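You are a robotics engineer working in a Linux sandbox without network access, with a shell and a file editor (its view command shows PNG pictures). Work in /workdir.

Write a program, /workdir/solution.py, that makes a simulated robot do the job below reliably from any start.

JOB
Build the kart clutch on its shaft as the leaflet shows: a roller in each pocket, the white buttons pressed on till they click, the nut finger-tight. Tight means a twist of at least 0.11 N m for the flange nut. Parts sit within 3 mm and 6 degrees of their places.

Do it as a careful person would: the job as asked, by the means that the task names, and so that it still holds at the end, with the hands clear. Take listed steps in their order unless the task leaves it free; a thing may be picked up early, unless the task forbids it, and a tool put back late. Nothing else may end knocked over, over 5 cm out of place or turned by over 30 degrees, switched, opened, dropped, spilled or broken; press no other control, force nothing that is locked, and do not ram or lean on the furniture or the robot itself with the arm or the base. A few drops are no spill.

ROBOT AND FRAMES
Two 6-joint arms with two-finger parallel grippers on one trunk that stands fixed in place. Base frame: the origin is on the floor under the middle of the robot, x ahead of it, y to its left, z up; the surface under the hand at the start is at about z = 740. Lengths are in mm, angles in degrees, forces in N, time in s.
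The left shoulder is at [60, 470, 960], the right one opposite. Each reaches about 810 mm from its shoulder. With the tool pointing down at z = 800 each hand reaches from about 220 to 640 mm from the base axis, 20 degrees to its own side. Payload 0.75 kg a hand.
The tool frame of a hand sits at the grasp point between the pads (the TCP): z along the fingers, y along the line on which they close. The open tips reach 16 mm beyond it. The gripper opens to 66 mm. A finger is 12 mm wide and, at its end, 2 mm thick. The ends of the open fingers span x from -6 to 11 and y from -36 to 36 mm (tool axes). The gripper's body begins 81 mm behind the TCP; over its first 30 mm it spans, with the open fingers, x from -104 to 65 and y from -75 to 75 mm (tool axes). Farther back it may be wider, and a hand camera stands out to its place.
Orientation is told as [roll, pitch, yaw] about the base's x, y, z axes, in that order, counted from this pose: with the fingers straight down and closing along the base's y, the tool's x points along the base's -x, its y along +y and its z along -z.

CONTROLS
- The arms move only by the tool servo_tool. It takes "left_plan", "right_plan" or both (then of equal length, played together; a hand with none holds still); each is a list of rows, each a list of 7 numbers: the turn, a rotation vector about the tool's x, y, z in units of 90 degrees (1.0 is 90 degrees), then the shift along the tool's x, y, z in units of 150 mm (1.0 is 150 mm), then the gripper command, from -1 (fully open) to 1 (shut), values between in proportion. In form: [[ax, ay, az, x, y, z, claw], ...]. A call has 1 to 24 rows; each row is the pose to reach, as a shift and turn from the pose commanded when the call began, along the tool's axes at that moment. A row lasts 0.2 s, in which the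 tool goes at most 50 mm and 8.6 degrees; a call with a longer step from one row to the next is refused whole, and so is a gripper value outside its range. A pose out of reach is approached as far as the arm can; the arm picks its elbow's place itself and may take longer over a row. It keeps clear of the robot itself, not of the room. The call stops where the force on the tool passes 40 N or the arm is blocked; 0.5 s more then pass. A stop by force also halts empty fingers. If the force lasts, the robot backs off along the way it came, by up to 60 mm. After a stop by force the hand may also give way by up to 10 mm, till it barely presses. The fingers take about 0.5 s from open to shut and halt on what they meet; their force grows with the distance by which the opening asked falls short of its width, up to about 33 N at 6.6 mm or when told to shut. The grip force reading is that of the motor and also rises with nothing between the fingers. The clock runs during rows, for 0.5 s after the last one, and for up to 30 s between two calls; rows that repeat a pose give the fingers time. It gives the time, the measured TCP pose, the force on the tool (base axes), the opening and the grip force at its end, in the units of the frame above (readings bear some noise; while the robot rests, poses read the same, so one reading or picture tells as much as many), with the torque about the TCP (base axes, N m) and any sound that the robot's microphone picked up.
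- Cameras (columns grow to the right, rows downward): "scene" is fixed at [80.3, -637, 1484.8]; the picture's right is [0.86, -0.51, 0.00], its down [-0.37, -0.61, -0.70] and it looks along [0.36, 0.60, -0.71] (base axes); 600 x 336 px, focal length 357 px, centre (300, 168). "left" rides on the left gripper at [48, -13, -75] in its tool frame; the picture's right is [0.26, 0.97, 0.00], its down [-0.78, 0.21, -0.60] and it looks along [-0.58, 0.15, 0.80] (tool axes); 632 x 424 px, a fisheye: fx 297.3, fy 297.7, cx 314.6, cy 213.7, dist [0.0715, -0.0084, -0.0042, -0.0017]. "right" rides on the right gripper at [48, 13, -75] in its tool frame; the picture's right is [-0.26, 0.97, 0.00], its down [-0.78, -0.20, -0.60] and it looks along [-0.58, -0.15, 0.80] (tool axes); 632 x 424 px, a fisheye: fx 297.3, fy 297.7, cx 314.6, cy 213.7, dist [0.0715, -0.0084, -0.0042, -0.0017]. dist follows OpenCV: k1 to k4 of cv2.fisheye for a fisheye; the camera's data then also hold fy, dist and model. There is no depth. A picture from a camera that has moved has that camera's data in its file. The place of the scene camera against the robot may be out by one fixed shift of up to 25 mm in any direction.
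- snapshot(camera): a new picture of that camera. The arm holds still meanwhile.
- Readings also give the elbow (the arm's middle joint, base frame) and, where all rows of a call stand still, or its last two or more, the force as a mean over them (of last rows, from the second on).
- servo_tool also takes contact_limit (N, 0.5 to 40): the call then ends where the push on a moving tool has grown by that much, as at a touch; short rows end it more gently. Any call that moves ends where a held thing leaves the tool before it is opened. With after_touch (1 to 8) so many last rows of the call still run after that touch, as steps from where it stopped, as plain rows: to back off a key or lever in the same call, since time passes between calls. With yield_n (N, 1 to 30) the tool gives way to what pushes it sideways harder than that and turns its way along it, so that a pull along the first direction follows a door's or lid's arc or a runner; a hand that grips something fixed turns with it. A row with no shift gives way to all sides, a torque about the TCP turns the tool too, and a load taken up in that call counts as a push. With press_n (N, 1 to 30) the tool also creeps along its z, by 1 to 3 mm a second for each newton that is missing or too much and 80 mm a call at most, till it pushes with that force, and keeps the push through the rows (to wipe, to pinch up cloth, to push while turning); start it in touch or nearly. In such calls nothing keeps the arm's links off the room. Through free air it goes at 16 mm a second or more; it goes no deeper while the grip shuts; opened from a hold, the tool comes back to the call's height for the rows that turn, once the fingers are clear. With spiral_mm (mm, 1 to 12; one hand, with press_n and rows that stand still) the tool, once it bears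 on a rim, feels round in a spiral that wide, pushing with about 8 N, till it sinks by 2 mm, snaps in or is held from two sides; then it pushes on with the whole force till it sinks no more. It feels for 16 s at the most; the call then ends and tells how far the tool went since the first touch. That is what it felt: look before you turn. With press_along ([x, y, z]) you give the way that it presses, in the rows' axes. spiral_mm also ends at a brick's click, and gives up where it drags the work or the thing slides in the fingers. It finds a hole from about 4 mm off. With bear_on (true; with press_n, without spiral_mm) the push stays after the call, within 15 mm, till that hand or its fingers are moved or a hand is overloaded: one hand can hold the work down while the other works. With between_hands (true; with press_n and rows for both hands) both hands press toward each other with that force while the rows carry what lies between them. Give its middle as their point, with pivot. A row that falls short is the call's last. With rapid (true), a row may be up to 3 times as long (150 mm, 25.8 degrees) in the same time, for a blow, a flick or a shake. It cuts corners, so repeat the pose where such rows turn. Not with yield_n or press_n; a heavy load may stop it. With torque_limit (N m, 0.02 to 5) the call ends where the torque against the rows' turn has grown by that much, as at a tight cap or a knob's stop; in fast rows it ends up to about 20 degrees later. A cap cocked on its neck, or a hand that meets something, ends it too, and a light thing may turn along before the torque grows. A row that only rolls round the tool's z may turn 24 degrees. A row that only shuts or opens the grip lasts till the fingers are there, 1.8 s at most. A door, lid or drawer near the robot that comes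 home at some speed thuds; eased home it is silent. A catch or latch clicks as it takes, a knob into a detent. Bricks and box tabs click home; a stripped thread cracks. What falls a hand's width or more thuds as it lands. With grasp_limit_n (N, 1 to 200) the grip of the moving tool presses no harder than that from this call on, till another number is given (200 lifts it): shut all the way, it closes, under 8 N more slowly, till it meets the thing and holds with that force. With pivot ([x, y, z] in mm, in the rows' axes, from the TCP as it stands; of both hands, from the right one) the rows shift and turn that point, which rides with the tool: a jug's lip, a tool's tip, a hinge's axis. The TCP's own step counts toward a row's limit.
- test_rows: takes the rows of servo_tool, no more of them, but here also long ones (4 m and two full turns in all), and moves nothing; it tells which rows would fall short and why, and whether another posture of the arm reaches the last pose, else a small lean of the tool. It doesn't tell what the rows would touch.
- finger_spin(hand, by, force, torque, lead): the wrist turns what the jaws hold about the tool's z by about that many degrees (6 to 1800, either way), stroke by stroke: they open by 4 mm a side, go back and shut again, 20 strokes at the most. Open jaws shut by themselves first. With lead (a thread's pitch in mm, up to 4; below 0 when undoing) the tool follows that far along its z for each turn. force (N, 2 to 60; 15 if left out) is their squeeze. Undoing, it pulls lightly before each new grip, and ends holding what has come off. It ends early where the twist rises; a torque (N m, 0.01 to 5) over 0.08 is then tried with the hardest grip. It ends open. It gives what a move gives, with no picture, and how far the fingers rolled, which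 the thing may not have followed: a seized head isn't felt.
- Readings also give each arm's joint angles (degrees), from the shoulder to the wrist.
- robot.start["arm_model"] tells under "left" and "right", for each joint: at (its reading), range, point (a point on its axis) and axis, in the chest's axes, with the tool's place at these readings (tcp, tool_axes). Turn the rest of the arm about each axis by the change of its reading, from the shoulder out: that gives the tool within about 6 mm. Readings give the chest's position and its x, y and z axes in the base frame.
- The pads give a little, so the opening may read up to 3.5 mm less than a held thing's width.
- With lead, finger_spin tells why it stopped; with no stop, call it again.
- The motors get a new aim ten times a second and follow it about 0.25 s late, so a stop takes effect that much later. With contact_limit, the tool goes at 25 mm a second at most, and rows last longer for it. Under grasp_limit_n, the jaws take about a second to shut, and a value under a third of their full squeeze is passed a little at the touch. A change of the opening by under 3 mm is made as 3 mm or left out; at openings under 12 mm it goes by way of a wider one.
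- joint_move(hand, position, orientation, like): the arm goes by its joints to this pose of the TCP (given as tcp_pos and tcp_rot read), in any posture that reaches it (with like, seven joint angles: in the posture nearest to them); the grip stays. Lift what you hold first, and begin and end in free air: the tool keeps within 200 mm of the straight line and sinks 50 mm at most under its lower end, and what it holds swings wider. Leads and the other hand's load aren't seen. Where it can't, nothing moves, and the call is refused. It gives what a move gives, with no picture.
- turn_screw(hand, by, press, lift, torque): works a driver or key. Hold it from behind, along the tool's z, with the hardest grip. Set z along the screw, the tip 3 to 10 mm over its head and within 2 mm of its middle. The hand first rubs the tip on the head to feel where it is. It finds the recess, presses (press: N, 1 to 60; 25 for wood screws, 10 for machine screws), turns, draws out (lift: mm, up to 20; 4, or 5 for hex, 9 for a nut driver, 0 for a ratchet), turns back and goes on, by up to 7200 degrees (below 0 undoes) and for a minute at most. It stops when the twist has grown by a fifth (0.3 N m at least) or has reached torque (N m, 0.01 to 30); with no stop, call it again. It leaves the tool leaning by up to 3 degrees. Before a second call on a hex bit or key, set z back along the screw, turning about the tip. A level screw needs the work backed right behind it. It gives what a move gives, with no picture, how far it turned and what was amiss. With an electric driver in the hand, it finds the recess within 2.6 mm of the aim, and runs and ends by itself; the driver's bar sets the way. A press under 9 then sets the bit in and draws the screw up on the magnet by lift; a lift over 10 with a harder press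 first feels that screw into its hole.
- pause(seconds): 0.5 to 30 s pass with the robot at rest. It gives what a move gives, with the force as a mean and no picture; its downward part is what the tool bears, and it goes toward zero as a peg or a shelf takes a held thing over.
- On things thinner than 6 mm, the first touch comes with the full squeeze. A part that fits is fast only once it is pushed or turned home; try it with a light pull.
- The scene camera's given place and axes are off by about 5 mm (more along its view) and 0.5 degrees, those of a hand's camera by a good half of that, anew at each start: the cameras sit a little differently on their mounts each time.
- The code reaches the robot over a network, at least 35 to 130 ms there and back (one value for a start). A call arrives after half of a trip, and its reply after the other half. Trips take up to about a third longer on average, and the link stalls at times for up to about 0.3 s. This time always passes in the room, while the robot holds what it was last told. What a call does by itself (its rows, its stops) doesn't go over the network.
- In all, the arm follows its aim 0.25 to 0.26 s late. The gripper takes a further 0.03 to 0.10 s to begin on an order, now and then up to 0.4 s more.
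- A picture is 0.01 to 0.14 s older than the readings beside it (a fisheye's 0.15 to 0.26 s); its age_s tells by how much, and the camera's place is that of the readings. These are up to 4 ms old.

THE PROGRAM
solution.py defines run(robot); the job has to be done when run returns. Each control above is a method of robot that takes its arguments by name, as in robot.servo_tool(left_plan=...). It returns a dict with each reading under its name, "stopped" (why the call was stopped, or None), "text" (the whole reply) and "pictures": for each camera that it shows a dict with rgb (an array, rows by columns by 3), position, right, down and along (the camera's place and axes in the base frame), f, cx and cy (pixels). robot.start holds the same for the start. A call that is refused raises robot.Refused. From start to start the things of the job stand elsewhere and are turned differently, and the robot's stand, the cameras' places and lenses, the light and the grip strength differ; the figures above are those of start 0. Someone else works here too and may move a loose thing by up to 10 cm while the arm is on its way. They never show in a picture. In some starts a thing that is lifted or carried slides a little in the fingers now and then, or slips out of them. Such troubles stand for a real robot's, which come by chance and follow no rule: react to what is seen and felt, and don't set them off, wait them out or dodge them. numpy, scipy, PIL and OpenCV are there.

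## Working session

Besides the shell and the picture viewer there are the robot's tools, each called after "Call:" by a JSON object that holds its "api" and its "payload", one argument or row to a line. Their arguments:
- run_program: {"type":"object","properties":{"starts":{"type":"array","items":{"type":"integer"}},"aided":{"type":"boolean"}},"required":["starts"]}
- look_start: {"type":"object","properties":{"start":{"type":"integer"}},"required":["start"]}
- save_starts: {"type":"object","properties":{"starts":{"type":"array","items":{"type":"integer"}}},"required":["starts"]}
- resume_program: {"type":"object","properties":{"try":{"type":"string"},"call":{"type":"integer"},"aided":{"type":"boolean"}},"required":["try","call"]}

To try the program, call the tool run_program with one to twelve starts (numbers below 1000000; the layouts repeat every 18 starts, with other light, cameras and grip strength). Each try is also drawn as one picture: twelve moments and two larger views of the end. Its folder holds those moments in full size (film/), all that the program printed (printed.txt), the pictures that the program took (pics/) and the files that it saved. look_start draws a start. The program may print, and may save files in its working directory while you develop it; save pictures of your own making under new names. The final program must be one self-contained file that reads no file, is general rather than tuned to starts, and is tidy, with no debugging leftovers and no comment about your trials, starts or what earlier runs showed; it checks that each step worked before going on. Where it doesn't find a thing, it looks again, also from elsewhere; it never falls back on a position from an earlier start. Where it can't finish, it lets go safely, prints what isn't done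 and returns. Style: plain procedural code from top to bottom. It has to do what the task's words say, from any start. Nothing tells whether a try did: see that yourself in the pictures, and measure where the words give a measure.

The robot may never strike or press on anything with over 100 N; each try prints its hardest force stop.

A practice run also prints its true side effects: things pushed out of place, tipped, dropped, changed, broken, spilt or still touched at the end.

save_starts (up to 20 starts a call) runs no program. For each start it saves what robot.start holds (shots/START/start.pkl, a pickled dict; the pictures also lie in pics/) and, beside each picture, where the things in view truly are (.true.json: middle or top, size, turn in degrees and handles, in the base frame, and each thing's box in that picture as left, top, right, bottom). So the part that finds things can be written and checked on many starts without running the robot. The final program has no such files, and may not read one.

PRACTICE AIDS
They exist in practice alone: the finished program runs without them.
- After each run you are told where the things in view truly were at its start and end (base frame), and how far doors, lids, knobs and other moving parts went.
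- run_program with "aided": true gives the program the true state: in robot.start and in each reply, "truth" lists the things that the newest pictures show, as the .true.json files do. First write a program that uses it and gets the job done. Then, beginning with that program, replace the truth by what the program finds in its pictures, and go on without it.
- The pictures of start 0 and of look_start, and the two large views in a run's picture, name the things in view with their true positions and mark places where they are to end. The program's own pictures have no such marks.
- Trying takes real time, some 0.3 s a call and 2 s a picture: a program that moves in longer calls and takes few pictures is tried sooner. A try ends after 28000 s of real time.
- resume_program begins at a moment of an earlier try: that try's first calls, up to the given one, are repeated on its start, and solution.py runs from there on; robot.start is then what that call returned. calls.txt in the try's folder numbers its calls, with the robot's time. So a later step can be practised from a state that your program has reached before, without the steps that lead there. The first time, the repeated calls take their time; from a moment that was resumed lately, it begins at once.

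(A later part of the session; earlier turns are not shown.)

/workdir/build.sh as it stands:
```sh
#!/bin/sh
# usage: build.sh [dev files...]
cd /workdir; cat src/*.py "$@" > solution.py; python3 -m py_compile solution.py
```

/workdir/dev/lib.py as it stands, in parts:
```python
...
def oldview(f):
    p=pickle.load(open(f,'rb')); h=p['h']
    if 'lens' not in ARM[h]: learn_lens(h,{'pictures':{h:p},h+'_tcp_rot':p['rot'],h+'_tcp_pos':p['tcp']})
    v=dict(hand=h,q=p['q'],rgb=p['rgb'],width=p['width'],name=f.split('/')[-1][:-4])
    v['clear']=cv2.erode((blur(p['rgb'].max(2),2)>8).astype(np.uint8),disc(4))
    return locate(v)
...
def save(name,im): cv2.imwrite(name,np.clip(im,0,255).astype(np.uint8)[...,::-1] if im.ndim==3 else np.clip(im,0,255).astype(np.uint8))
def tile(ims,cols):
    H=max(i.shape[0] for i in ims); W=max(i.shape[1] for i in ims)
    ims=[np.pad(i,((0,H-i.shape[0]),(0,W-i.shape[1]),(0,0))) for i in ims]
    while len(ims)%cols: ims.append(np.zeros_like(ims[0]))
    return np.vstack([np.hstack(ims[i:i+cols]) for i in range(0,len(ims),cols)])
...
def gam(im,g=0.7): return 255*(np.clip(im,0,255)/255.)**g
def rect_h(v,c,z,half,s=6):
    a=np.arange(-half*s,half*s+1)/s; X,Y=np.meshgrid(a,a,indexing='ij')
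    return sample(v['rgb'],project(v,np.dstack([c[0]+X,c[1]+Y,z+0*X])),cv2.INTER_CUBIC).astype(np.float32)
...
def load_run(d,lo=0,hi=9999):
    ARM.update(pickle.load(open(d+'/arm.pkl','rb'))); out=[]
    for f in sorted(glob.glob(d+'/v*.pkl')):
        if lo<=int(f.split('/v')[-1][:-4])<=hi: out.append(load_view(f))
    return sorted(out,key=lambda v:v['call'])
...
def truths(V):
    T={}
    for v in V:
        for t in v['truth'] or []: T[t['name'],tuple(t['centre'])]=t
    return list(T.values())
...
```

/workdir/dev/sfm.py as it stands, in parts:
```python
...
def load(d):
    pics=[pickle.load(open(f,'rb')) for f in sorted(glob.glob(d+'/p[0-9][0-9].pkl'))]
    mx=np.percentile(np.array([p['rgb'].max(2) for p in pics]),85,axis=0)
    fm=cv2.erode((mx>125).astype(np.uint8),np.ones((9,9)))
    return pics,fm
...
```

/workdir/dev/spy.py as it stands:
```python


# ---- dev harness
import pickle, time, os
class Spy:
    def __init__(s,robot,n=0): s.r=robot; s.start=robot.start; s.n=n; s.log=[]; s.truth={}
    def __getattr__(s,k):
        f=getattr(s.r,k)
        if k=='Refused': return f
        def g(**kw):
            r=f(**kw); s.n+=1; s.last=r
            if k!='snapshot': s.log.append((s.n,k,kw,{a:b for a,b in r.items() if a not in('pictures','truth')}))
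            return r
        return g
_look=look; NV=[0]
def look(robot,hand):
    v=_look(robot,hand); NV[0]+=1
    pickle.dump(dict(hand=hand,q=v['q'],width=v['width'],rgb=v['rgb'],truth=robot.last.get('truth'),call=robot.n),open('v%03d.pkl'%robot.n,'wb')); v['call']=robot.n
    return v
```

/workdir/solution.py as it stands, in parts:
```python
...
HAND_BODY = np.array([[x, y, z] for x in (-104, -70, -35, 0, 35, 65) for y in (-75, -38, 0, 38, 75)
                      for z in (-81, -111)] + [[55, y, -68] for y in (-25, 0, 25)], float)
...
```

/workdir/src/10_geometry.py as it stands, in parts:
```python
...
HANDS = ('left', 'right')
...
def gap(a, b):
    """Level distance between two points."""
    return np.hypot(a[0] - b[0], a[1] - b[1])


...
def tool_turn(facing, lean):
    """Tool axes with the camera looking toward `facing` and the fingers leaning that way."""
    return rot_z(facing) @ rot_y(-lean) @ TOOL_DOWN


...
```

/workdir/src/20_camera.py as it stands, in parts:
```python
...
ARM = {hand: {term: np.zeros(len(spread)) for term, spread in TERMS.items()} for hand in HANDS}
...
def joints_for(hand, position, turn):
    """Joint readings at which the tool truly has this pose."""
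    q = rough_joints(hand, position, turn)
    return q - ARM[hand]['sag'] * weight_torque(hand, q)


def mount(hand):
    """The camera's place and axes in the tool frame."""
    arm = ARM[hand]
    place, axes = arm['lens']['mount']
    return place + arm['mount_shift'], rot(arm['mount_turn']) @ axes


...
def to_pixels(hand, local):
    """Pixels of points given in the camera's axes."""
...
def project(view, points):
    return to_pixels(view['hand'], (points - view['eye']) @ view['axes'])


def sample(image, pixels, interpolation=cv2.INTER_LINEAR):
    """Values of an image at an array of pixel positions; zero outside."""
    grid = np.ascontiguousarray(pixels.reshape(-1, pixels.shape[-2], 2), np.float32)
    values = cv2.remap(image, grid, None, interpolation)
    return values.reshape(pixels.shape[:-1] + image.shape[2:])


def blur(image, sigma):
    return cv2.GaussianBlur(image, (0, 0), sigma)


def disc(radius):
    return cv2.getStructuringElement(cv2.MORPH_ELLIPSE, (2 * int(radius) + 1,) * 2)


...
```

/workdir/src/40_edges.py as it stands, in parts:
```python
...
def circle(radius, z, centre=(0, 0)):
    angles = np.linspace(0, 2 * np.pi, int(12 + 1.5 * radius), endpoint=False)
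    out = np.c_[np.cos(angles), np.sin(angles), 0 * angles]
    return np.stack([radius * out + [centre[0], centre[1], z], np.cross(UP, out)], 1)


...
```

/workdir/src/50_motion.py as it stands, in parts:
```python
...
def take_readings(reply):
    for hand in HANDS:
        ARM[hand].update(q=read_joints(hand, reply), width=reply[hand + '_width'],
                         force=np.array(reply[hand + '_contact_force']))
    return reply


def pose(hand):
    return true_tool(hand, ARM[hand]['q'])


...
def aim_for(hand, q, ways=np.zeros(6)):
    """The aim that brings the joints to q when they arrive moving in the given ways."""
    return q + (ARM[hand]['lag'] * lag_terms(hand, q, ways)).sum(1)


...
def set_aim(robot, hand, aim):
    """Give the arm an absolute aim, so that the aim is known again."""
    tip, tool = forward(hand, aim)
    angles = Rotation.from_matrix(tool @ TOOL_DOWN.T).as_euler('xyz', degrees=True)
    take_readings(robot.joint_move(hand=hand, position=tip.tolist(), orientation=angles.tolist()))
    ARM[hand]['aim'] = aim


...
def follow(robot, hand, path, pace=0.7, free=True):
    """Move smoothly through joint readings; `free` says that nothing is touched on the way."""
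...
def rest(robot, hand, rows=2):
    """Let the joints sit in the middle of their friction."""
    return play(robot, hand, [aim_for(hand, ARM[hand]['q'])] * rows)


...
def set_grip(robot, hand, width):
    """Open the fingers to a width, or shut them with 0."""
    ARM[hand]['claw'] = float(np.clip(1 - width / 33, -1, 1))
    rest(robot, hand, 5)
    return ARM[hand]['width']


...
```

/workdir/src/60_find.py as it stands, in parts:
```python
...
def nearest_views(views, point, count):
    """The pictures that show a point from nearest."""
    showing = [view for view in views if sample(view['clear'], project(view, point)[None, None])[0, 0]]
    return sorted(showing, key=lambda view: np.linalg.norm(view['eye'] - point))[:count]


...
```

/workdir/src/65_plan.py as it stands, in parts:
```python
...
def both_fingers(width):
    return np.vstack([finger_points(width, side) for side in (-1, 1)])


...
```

View /tmp/a.png

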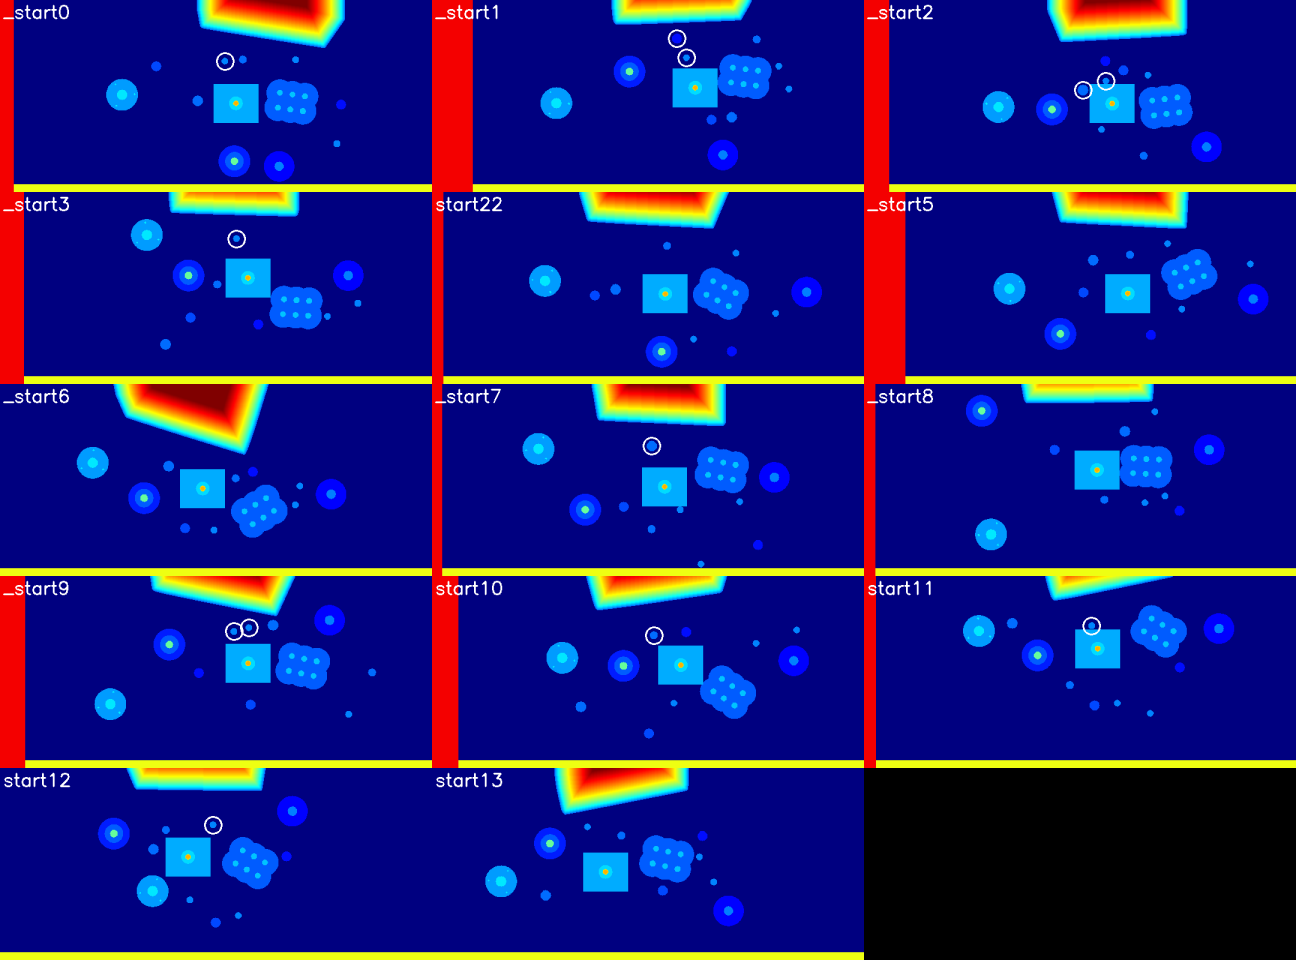

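```bash
cd /workdir && tail -3 runs/011_start0/calls.txt | cut -c1-200; grep -n snapshot runs/011_start0/calls.txt | sed -n 16p | cut -c1-120; sed -n 60,66p runs/011_start0/calls.txt | cut -c1-120; python3 - <<'E'
exec(open('dev/lib.py').read())
s=pickle.load(open('shots/0/start.pkl','rb'))
m=s['arm_model']['right']; print([ (j['range']) for j in (m['joints'] if 'joints' in m else m) if isinstance(j,dict)] or m)
V=load_run('runs/011_start0'); print([v['call'] for v in V])
for h,T,f,l in [('left',(330,130,1020),-75,20),('right',(400,-150,880),90,40),('right',(400,-150,880),103,45)]:
    R=tool_turn(f,l); print(joints_for(h,np.array(T,float),R))
ims=[]
for d,c in [('runs/013_start2',(519,-87)),('runs/013_start11',(624,-40)),('runs/013_start7',(385,-100)),('runs/013_start9',(610,-85))]:
    V=load_run(d)[:16]; W,T=pickle.load(open(d+'/world.pkl','rb')); A=W['axis']
    v=nearest_views(V,np.array([*c,750.]),3)
    for w in v[:2]:
        im=np.ascontiguousarray(gam(rect_h(w,c,753,60,3)).astype(np.uint8))
        P=(A[:2]+np.array([[-65,-75],[-65,75],[65,75],[65,-75]])-c+60)*3
        cv2.polylines(im,[P[:,::-1].astype(np.int32)],True,(0,255,255),1); ims.append(im[::-1,::-1])
    print(d,A,[ (t['name'],t['centre'],t['yaw']) for t in truths(V) if gap(t['centre'],c)<40])
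save('/tmp/a.png',tile(ims,4))
E
```

```text
161 383.6 s servo_tool
162 386.0 s servo_tool
163 388.4 s servo_tool
59:59 117.9 s snapshot
60 121.1 s servo_tool
61 136.8 s servo_tool
62 140.0 s servo_tool
63 142.6 s servo_tool
64 143.5 s servo_tool
65 145.9 s servo_tool
66 148.2 s servo_tool
{'at': [41.28, 10.43, 0.0, 84.56, 0.07, 86.18, 40.96], 'range': [[-175.0, 175.0], [-104.0, 70.0], [0.0, 0.0], [2.0, 178.0], [-175.0, 175.0], [-105.0, 126.0], [-175.0, 175.0]], 'point': [[60.0, -470.0, -48.0], [60.0, -470.0, 0.0], [60.0, -470.0, 0.0], [144.8, -395.5, 284.3], [294.6, -264.1, 266.8], [369.5, -198.4, 258.1], [367.8, -199.7, 153.4]], 'axis': [[0.0, 0.0, 1.0], [-0.6597, 0.7515, 0.0], [0.0, 0.0, 0.0], [-0.6597, 0.7515, 0.0], [0.7487, 0.6572, -0.0871], [-0.6596, 0.7516, 0.0012], [-0.0163, -0.0127, -0.9998]], 'slides': [False, False, False, False, False, False, False], 'tcp': [366.3, -200.9, 58.4], 'tool_axes': [[-0.9999, -0.0046, 0.0156], [-0.0048, 0.9999, -0.0126], [-0.0155, -0.0127, -0.9998]]}
[8, 11, 15, 18, 21, 25, 28, 31, 36, 39, 43, 46, 49, 53, 56, 59]
[-48.     3.38  95.94  -6.58  65.01  33.92]
[ 30.57  20.08 108.8   54.89  41.76 -98.42]
[  27.3    24.92  103.31   56.76   54.04 -111.3 ]
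runs/013_start2 [ 443.89 -108.46  740.  ] [('slide button', [521.0, -89.0, 746.0], -18.0)]
runs/013_start11 [546.89 -59.75 740.  ] [('slide button', [621.0, -40.0, 746.0], 63.0)]
runs/013_start7 [446.59 -56.62 740.  ] [('slide button', [369.0, -111.0, 746.0], 160.0)]
runs/013_start9 [ 497.75 -108.07  740.  ] [('slide button', [614.0, -113.0, 746.0], -62.0), ('slide button', [601.0, -64.0, 746.0], -29.0)]
```

View /tmp/a.png

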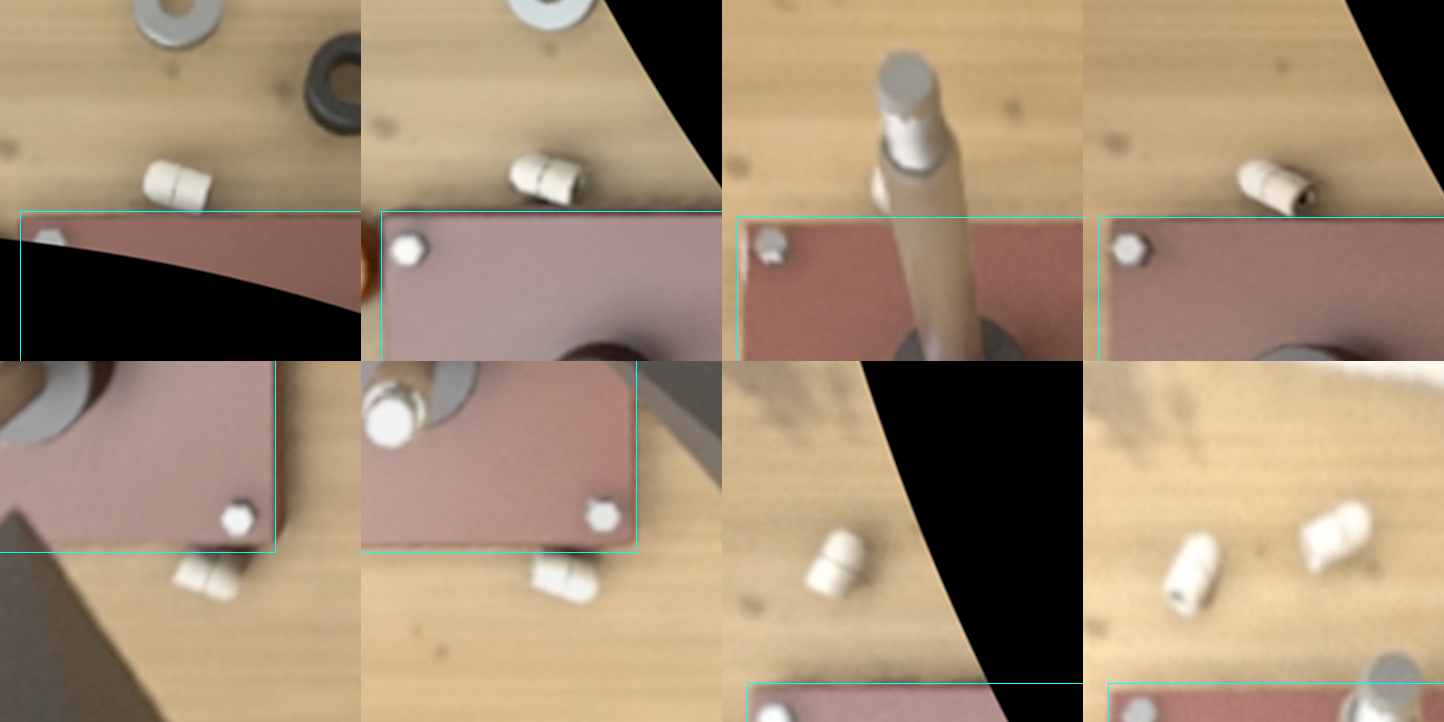

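```bash
cd /workdir && cat > dev/x3.py <<'E'
def run(robot):
    robot=Spy(robot,60); ARM.update(pickle.load(open('/workdir/runs/011_start0/arm.pkl','rb'))); take_readings(robot.start)
    for h in HANDS: set_aim(robot,h,aim_for(h,ARM[h]['q']))
    follow(robot,'left',[joints_for('left',np.array([345,95,990.]),tool_turn(-75,30))])
    q=joints_for('right',np.array([400,-110,910.]),tool_turn(103,32)); out=[]
    set_grip(robot,'right',30)
    for a in list(range(-165,166,30))+[165,75]:
        q[5]=a; follow(robot,'right',[q]); rest(robot,'right')
        if len(out)==12: set_grip(robot,'right',66)
        v=look(robot,'left'); out.append((v,pose('right'),ARM['right']['width']))
    pickle.dump(out,open('hand.pkl','wb'))
E
./build.sh dev/spy.py dev/x3.py
```

```text
(no output)
```

Call:
{"api": "resume_program", "payload": {
  "try": "011_start0",
  "call": 60
}}

```text
start 0: the program ran to its end; ended at 219 s after 64 calls; force stops 0; side effects: none; picture: runs/014_start0/film.png
truly, at the start (base frame, mm): shaft spacer middle [565.0, 206.0, 745.0], turned 155.0 degrees; fixed sheave middle [253.0, -58.0, 769.0], turned -47.0 degrees; idler bushing middle [452.0, 67.0, 747.0], turned -117.0 degrees; sliding sheave middle [469.0, 318.0, 756.0], turned -55.0 degrees; roller weight middle [433.0, -200.0, 757.0], turned -7.0 degrees; roller weight middle [427.0, -241.0, 757.0], turned -7.0 degrees; roller weight middle [422.0, -283.0, 757.0], turned -7.0 degrees; roller weight middle [482.0, -206.0, 757.0], turned -7.0 degrees; roller weight middle [477.0, -248.0, 757.0], turned -7.0 degrees; roller weight middle [472.0, -289.0, 757.0], turned -7.0 degrees; ramp plate middle [237.0, -206.0, 748.0], turned 169.0 degrees; thick washer middle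 [446.0, -411.0, 742.0], turned 103.0 degrees; slide button middle [593.0, -258.0, 746.0], turned 70.0 degrees; slide button middle [585.0, -22.0, 746.0], turned 57.0 degrees; slide button middle [316.0, -399.0, 746.0], turned -26.0 degrees; flange nut middle [590.0, -80.0, 747.0], turned -24.0 degrees
truly, at the end (base frame, mm): shaft spacer middle [565.0, 206.0, 745.0], turned 155.0 degrees; fixed sheave middle [253.0, -58.0, 769.0], turned -47.0 degrees; idler bushing middle [452.0, 67.0, 747.0], turned -117.0 degrees; sliding sheave middle [469.0, 318.0, 756.0], turned -55.0 degrees; roller weight middle [433.0, -200.0, 757.0], turned -7.0 degrees; roller weight middle [427.0, -241.0, 757.0], turned -7.0 degrees; roller weight middle [422.0, -283.0, 757.0], turned -7.0 degrees; roller weight middle [482.0, -206.0, 757.0], turned -7.0 degrees; roller weight middle [477.0, -248.0, 757.0], turned -7.0 degrees; roller weight middle [472.0, -289.0, 757.0], turned -7.0 degrees; ramp plate middle [237.0, -206.0, 748.0], turned 169.0 degrees; thick washer middle [446.0, -411.0, 742.0], turned 103.0 degrees; slide button middle [593.0, -258.0, 746.0], turned 70.0 degrees; slide button middle [585.0, -22.0, 746.0], turned 57.0 degrees; slide button middle [316.0, -399.0, 746.0], turned -26.0 degrees; flange nut middle [590.0, -80.0, 747.0], turned -24.0 degrees
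```

```bash
cd /workdir && cat > dev/thand.py <<'E'
exec(open('/workdir/dev/lib.py').read())
ARM.update(pickle.load(open('runs/011_start0/arm.pkl','rb')))
O=pickle.load(open('runs/014_start0/hand.pkl','rb')); ims=[]
for k in (0,2,4,5,6,8,10,12):
    v,(p,R),w=O[k]; im=np.ascontiguousarray(gam(v['rgb'],0.55).astype(np.uint8))
    for u in project(v,p+np.vstack([HAND_BODY,both_fingers(w)])@R.T): cv2.circle(im,tuple(u.round().astype(int).tolist()),1,(255,0,0),-1)
    c=project(v,p-60*R[:,2]).astype(int); x0=int(np.clip(c[0]-150,0,332)); y0=int(np.clip(c[1]-130,0,164)); ims.append(cv2.resize(im[y0:y0+260,x0:x0+300],None,fx=1.3,fy=1.3)[::-1,::-1]); 
print(((O[0][0]['eye']-O[0][1][0])@O[0][1][1]))
save('/tmp/a.png',tile(ims,4))
E
python3 dev/thand.py
```

```text
[ -76.23 -307.35   49.05]
```

View /tmp/a.png

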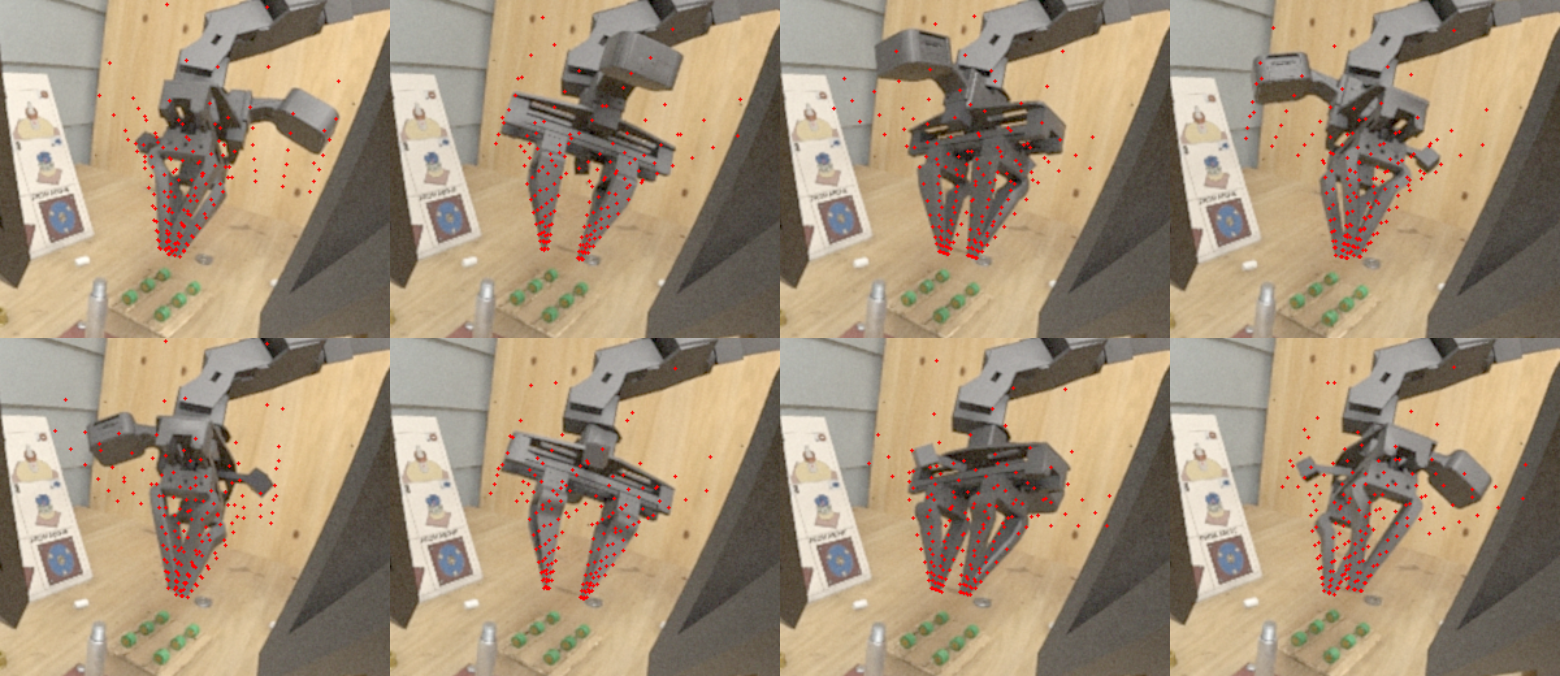

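```bash
cd /workdir && cat > dev/thand2.py <<'E'
exec(open('/workdir/dev/lib.py').read())
ARM.update(pickle.load(open('runs/011_start0/arm.pkl','rb')))
O=pickle.load(open('runs/014_start0/hand.pkl','rb'))[:12]
xs=np.arange(-120,81,2.);ys=np.arange(-90,91,2.);zs=np.arange(-220,25,2.)
G=np.stack(np.meshgrid(xs,ys,zs,indexing='ij'),-1); n=0
for v,(p,R),w in O:
    im=blur(v['rgb'].astype(np.float32),0.7); m=((im[...,0]-im[...,2]<22)&(im.mean(2)<115)).astype(np.float32)
    n=n+sample(m,project(v,p+G.reshape(len(xs),-1,3)@R.T)).reshape(G.shape[:3])
occ=n>11.2
ims=[]
for z in (-30,-44,-56,-66,-74,-82,-90,-100,-110,-120,-130,-140,-156,-170,-190):
    s=occ[:,:,int((z+220)/2)]; im=np.ascontiguousarray(np.dstack([cv2.resize(255-150*s.astype(np.uint8),None,fx=3,fy=3,interpolation=0)]*3))
    for x in range(-120,81,20): cv2.line(im,(0,int((x+121)*1.5)),(im.shape[1],int((x+121)*1.5)),(255,0,0) if x==0 else (190,190,255),1)
    for y in range(-80,81,20): cv2.line(im,(int((y+91)*1.5),0),(int((y+91)*1.5),im.shape[0]),(255,0,0) if y==0 else (190,190,255),1)
    cv2.putText(im,str(z),(3,20),0,0.6,(0,0,0),2); ims.append(im)
save('/tmp/a.png',tile(ims,5))
for z in (14,10,4,-4,-14,-26,-40,-56,-66): 
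    i,j=np.nonzero(occ[:,:,int((z+220)/2)]&(xs[:,None]<38)&(xs[:,None]>-45)); 
    if len(i): print(z,xs[i].min(),xs[i].max(),ys[j].min(),ys[j].max())
E
python3 dev/thand2.py
```

```text
10 0.0 4.0 -18.0 18.0
4 -4.0 8.0 -20.0 20.0
-4 -8.0 10.0 -24.0 24.0
-14 -12.0 14.0 -30.0 30.0
-26 -16.0 16.0 -36.0 36.0
-40 -24.0 22.0 -38.0 38.0
-56 -24.0 22.0 -40.0 40.0
-66 -18.0 20.0 -40.0 42.0
```

View /tmp/a.png

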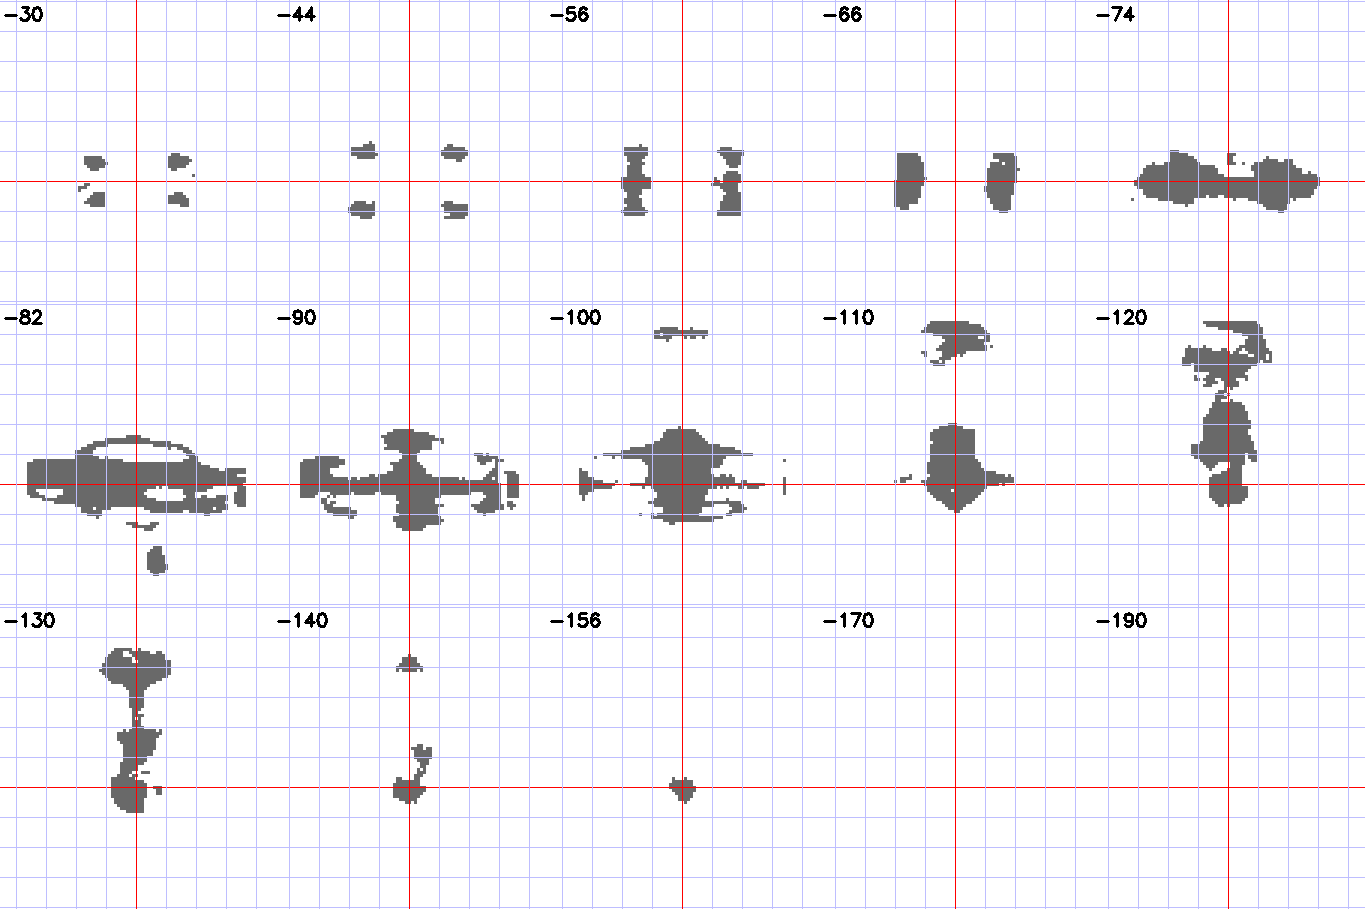

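```bash
cd /workdir && cat > src/25_hand.py <<'E'
# ---------------------------------------------------------------- the hand's shape

def lattice(xs, ys, zs):
    return np.array([[x, y, z] for x in xs for y in ys for z in zs], float)


FINGER_TIP = np.array([3.0, 0.0, 15.8])
HAND_BODY = np.vstack([lattice((-22, 0, 22), np.linspace(-75, 75, 8), (-76,)),
                       lattice((-22, 22), np.linspace(-75, 75, 8), (-102,)),
                       lattice((42, 63), (-22, 0, 22), (-72, -92)),
                       lattice((-108, -85, -62, -38), (-24, 0, 24), (-100, -135)),
                       lattice((-28, 28), (-26, 0, 26), (-125, -150, -175, -200))])


def finger_points(width, side):
    """Points on one finger, in the tool frame."""
    return np.array([[x, side * (width / 2 + y), FINGER_TIP[2] - depth]
                     for depth in (0, 4, 9, 15, 22, 30, 42, 56, 72, 90)
                     for x in np.linspace(-2 - 0.39 * min(depth, 58), 8 + 0.3 * min(depth, 62), 3)
                     for y in (0.14 * depth, 2 + 0.44 * min(depth, 60))])


def clear_of_fingers(view):
    """Mask of the pixels that show neither a finger nor the dark rim of the lens."""
    hand = view['hand']
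    place, axes = mount(hand)
    hidden = np.zeros(view['rgb'].shape[:2], np.uint8)
    for side in (-1, 1):
        pixels = to_pixels(hand, (finger_points(view['width'], side) - place) @ axes).reshape(-1, 6, 2)
        for near, far in zip(pixels, pixels[1:]):
            cv2.fillConvexPoly(hidden, cv2.convexHull(np.vstack([near, far]).round().astype(np.int32)), 1)
    hidden = cv2.dilate(hidden, disc(4))
    lens = ARM[hand]['lens']
    rows, columns = np.indices(hidden.shape)
    off_axis = np.hypot(columns - lens['centre'][0], rows - lens['centre'][1]) / lens['focal'][0]
    clear = ((hidden == 0) & (off_axis < 1.1)).astype(np.uint8)
    return cv2.copyMakeBorder(clear[3:-3, 3:-3], 3, 3, 3, 3, cv2.BORDER_CONSTANT)


E
python3 - <<'E'
exec(open('/workdir/dev/lib.py').read())
ARM.update(pickle.load(open('dev/cal0.pkl','rb'))) if 0 else None
ims=[]
for n in ['f_right0','f_right32','f_right66','f_left14','f_left32','f_left66']:
    v=oldview('runs/010_start0/%s.pkl'%n); c=clear_of_fingers(v); im=gam(v['rgb'],0.6).astype(np.uint8)
    e=cv2.morphologyEx(c,cv2.MORPH_GRADIENT,np.ones((2,2),np.uint8))>0; im[e]=(255,0,0); ims.append(cv2.resize(im,None,fx=0.75,fy=0.75,interpolation=cv2.INTER_AREA))
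save('/tmp/a.png',tile(ims,3))
E
```

```text
(no output)
```

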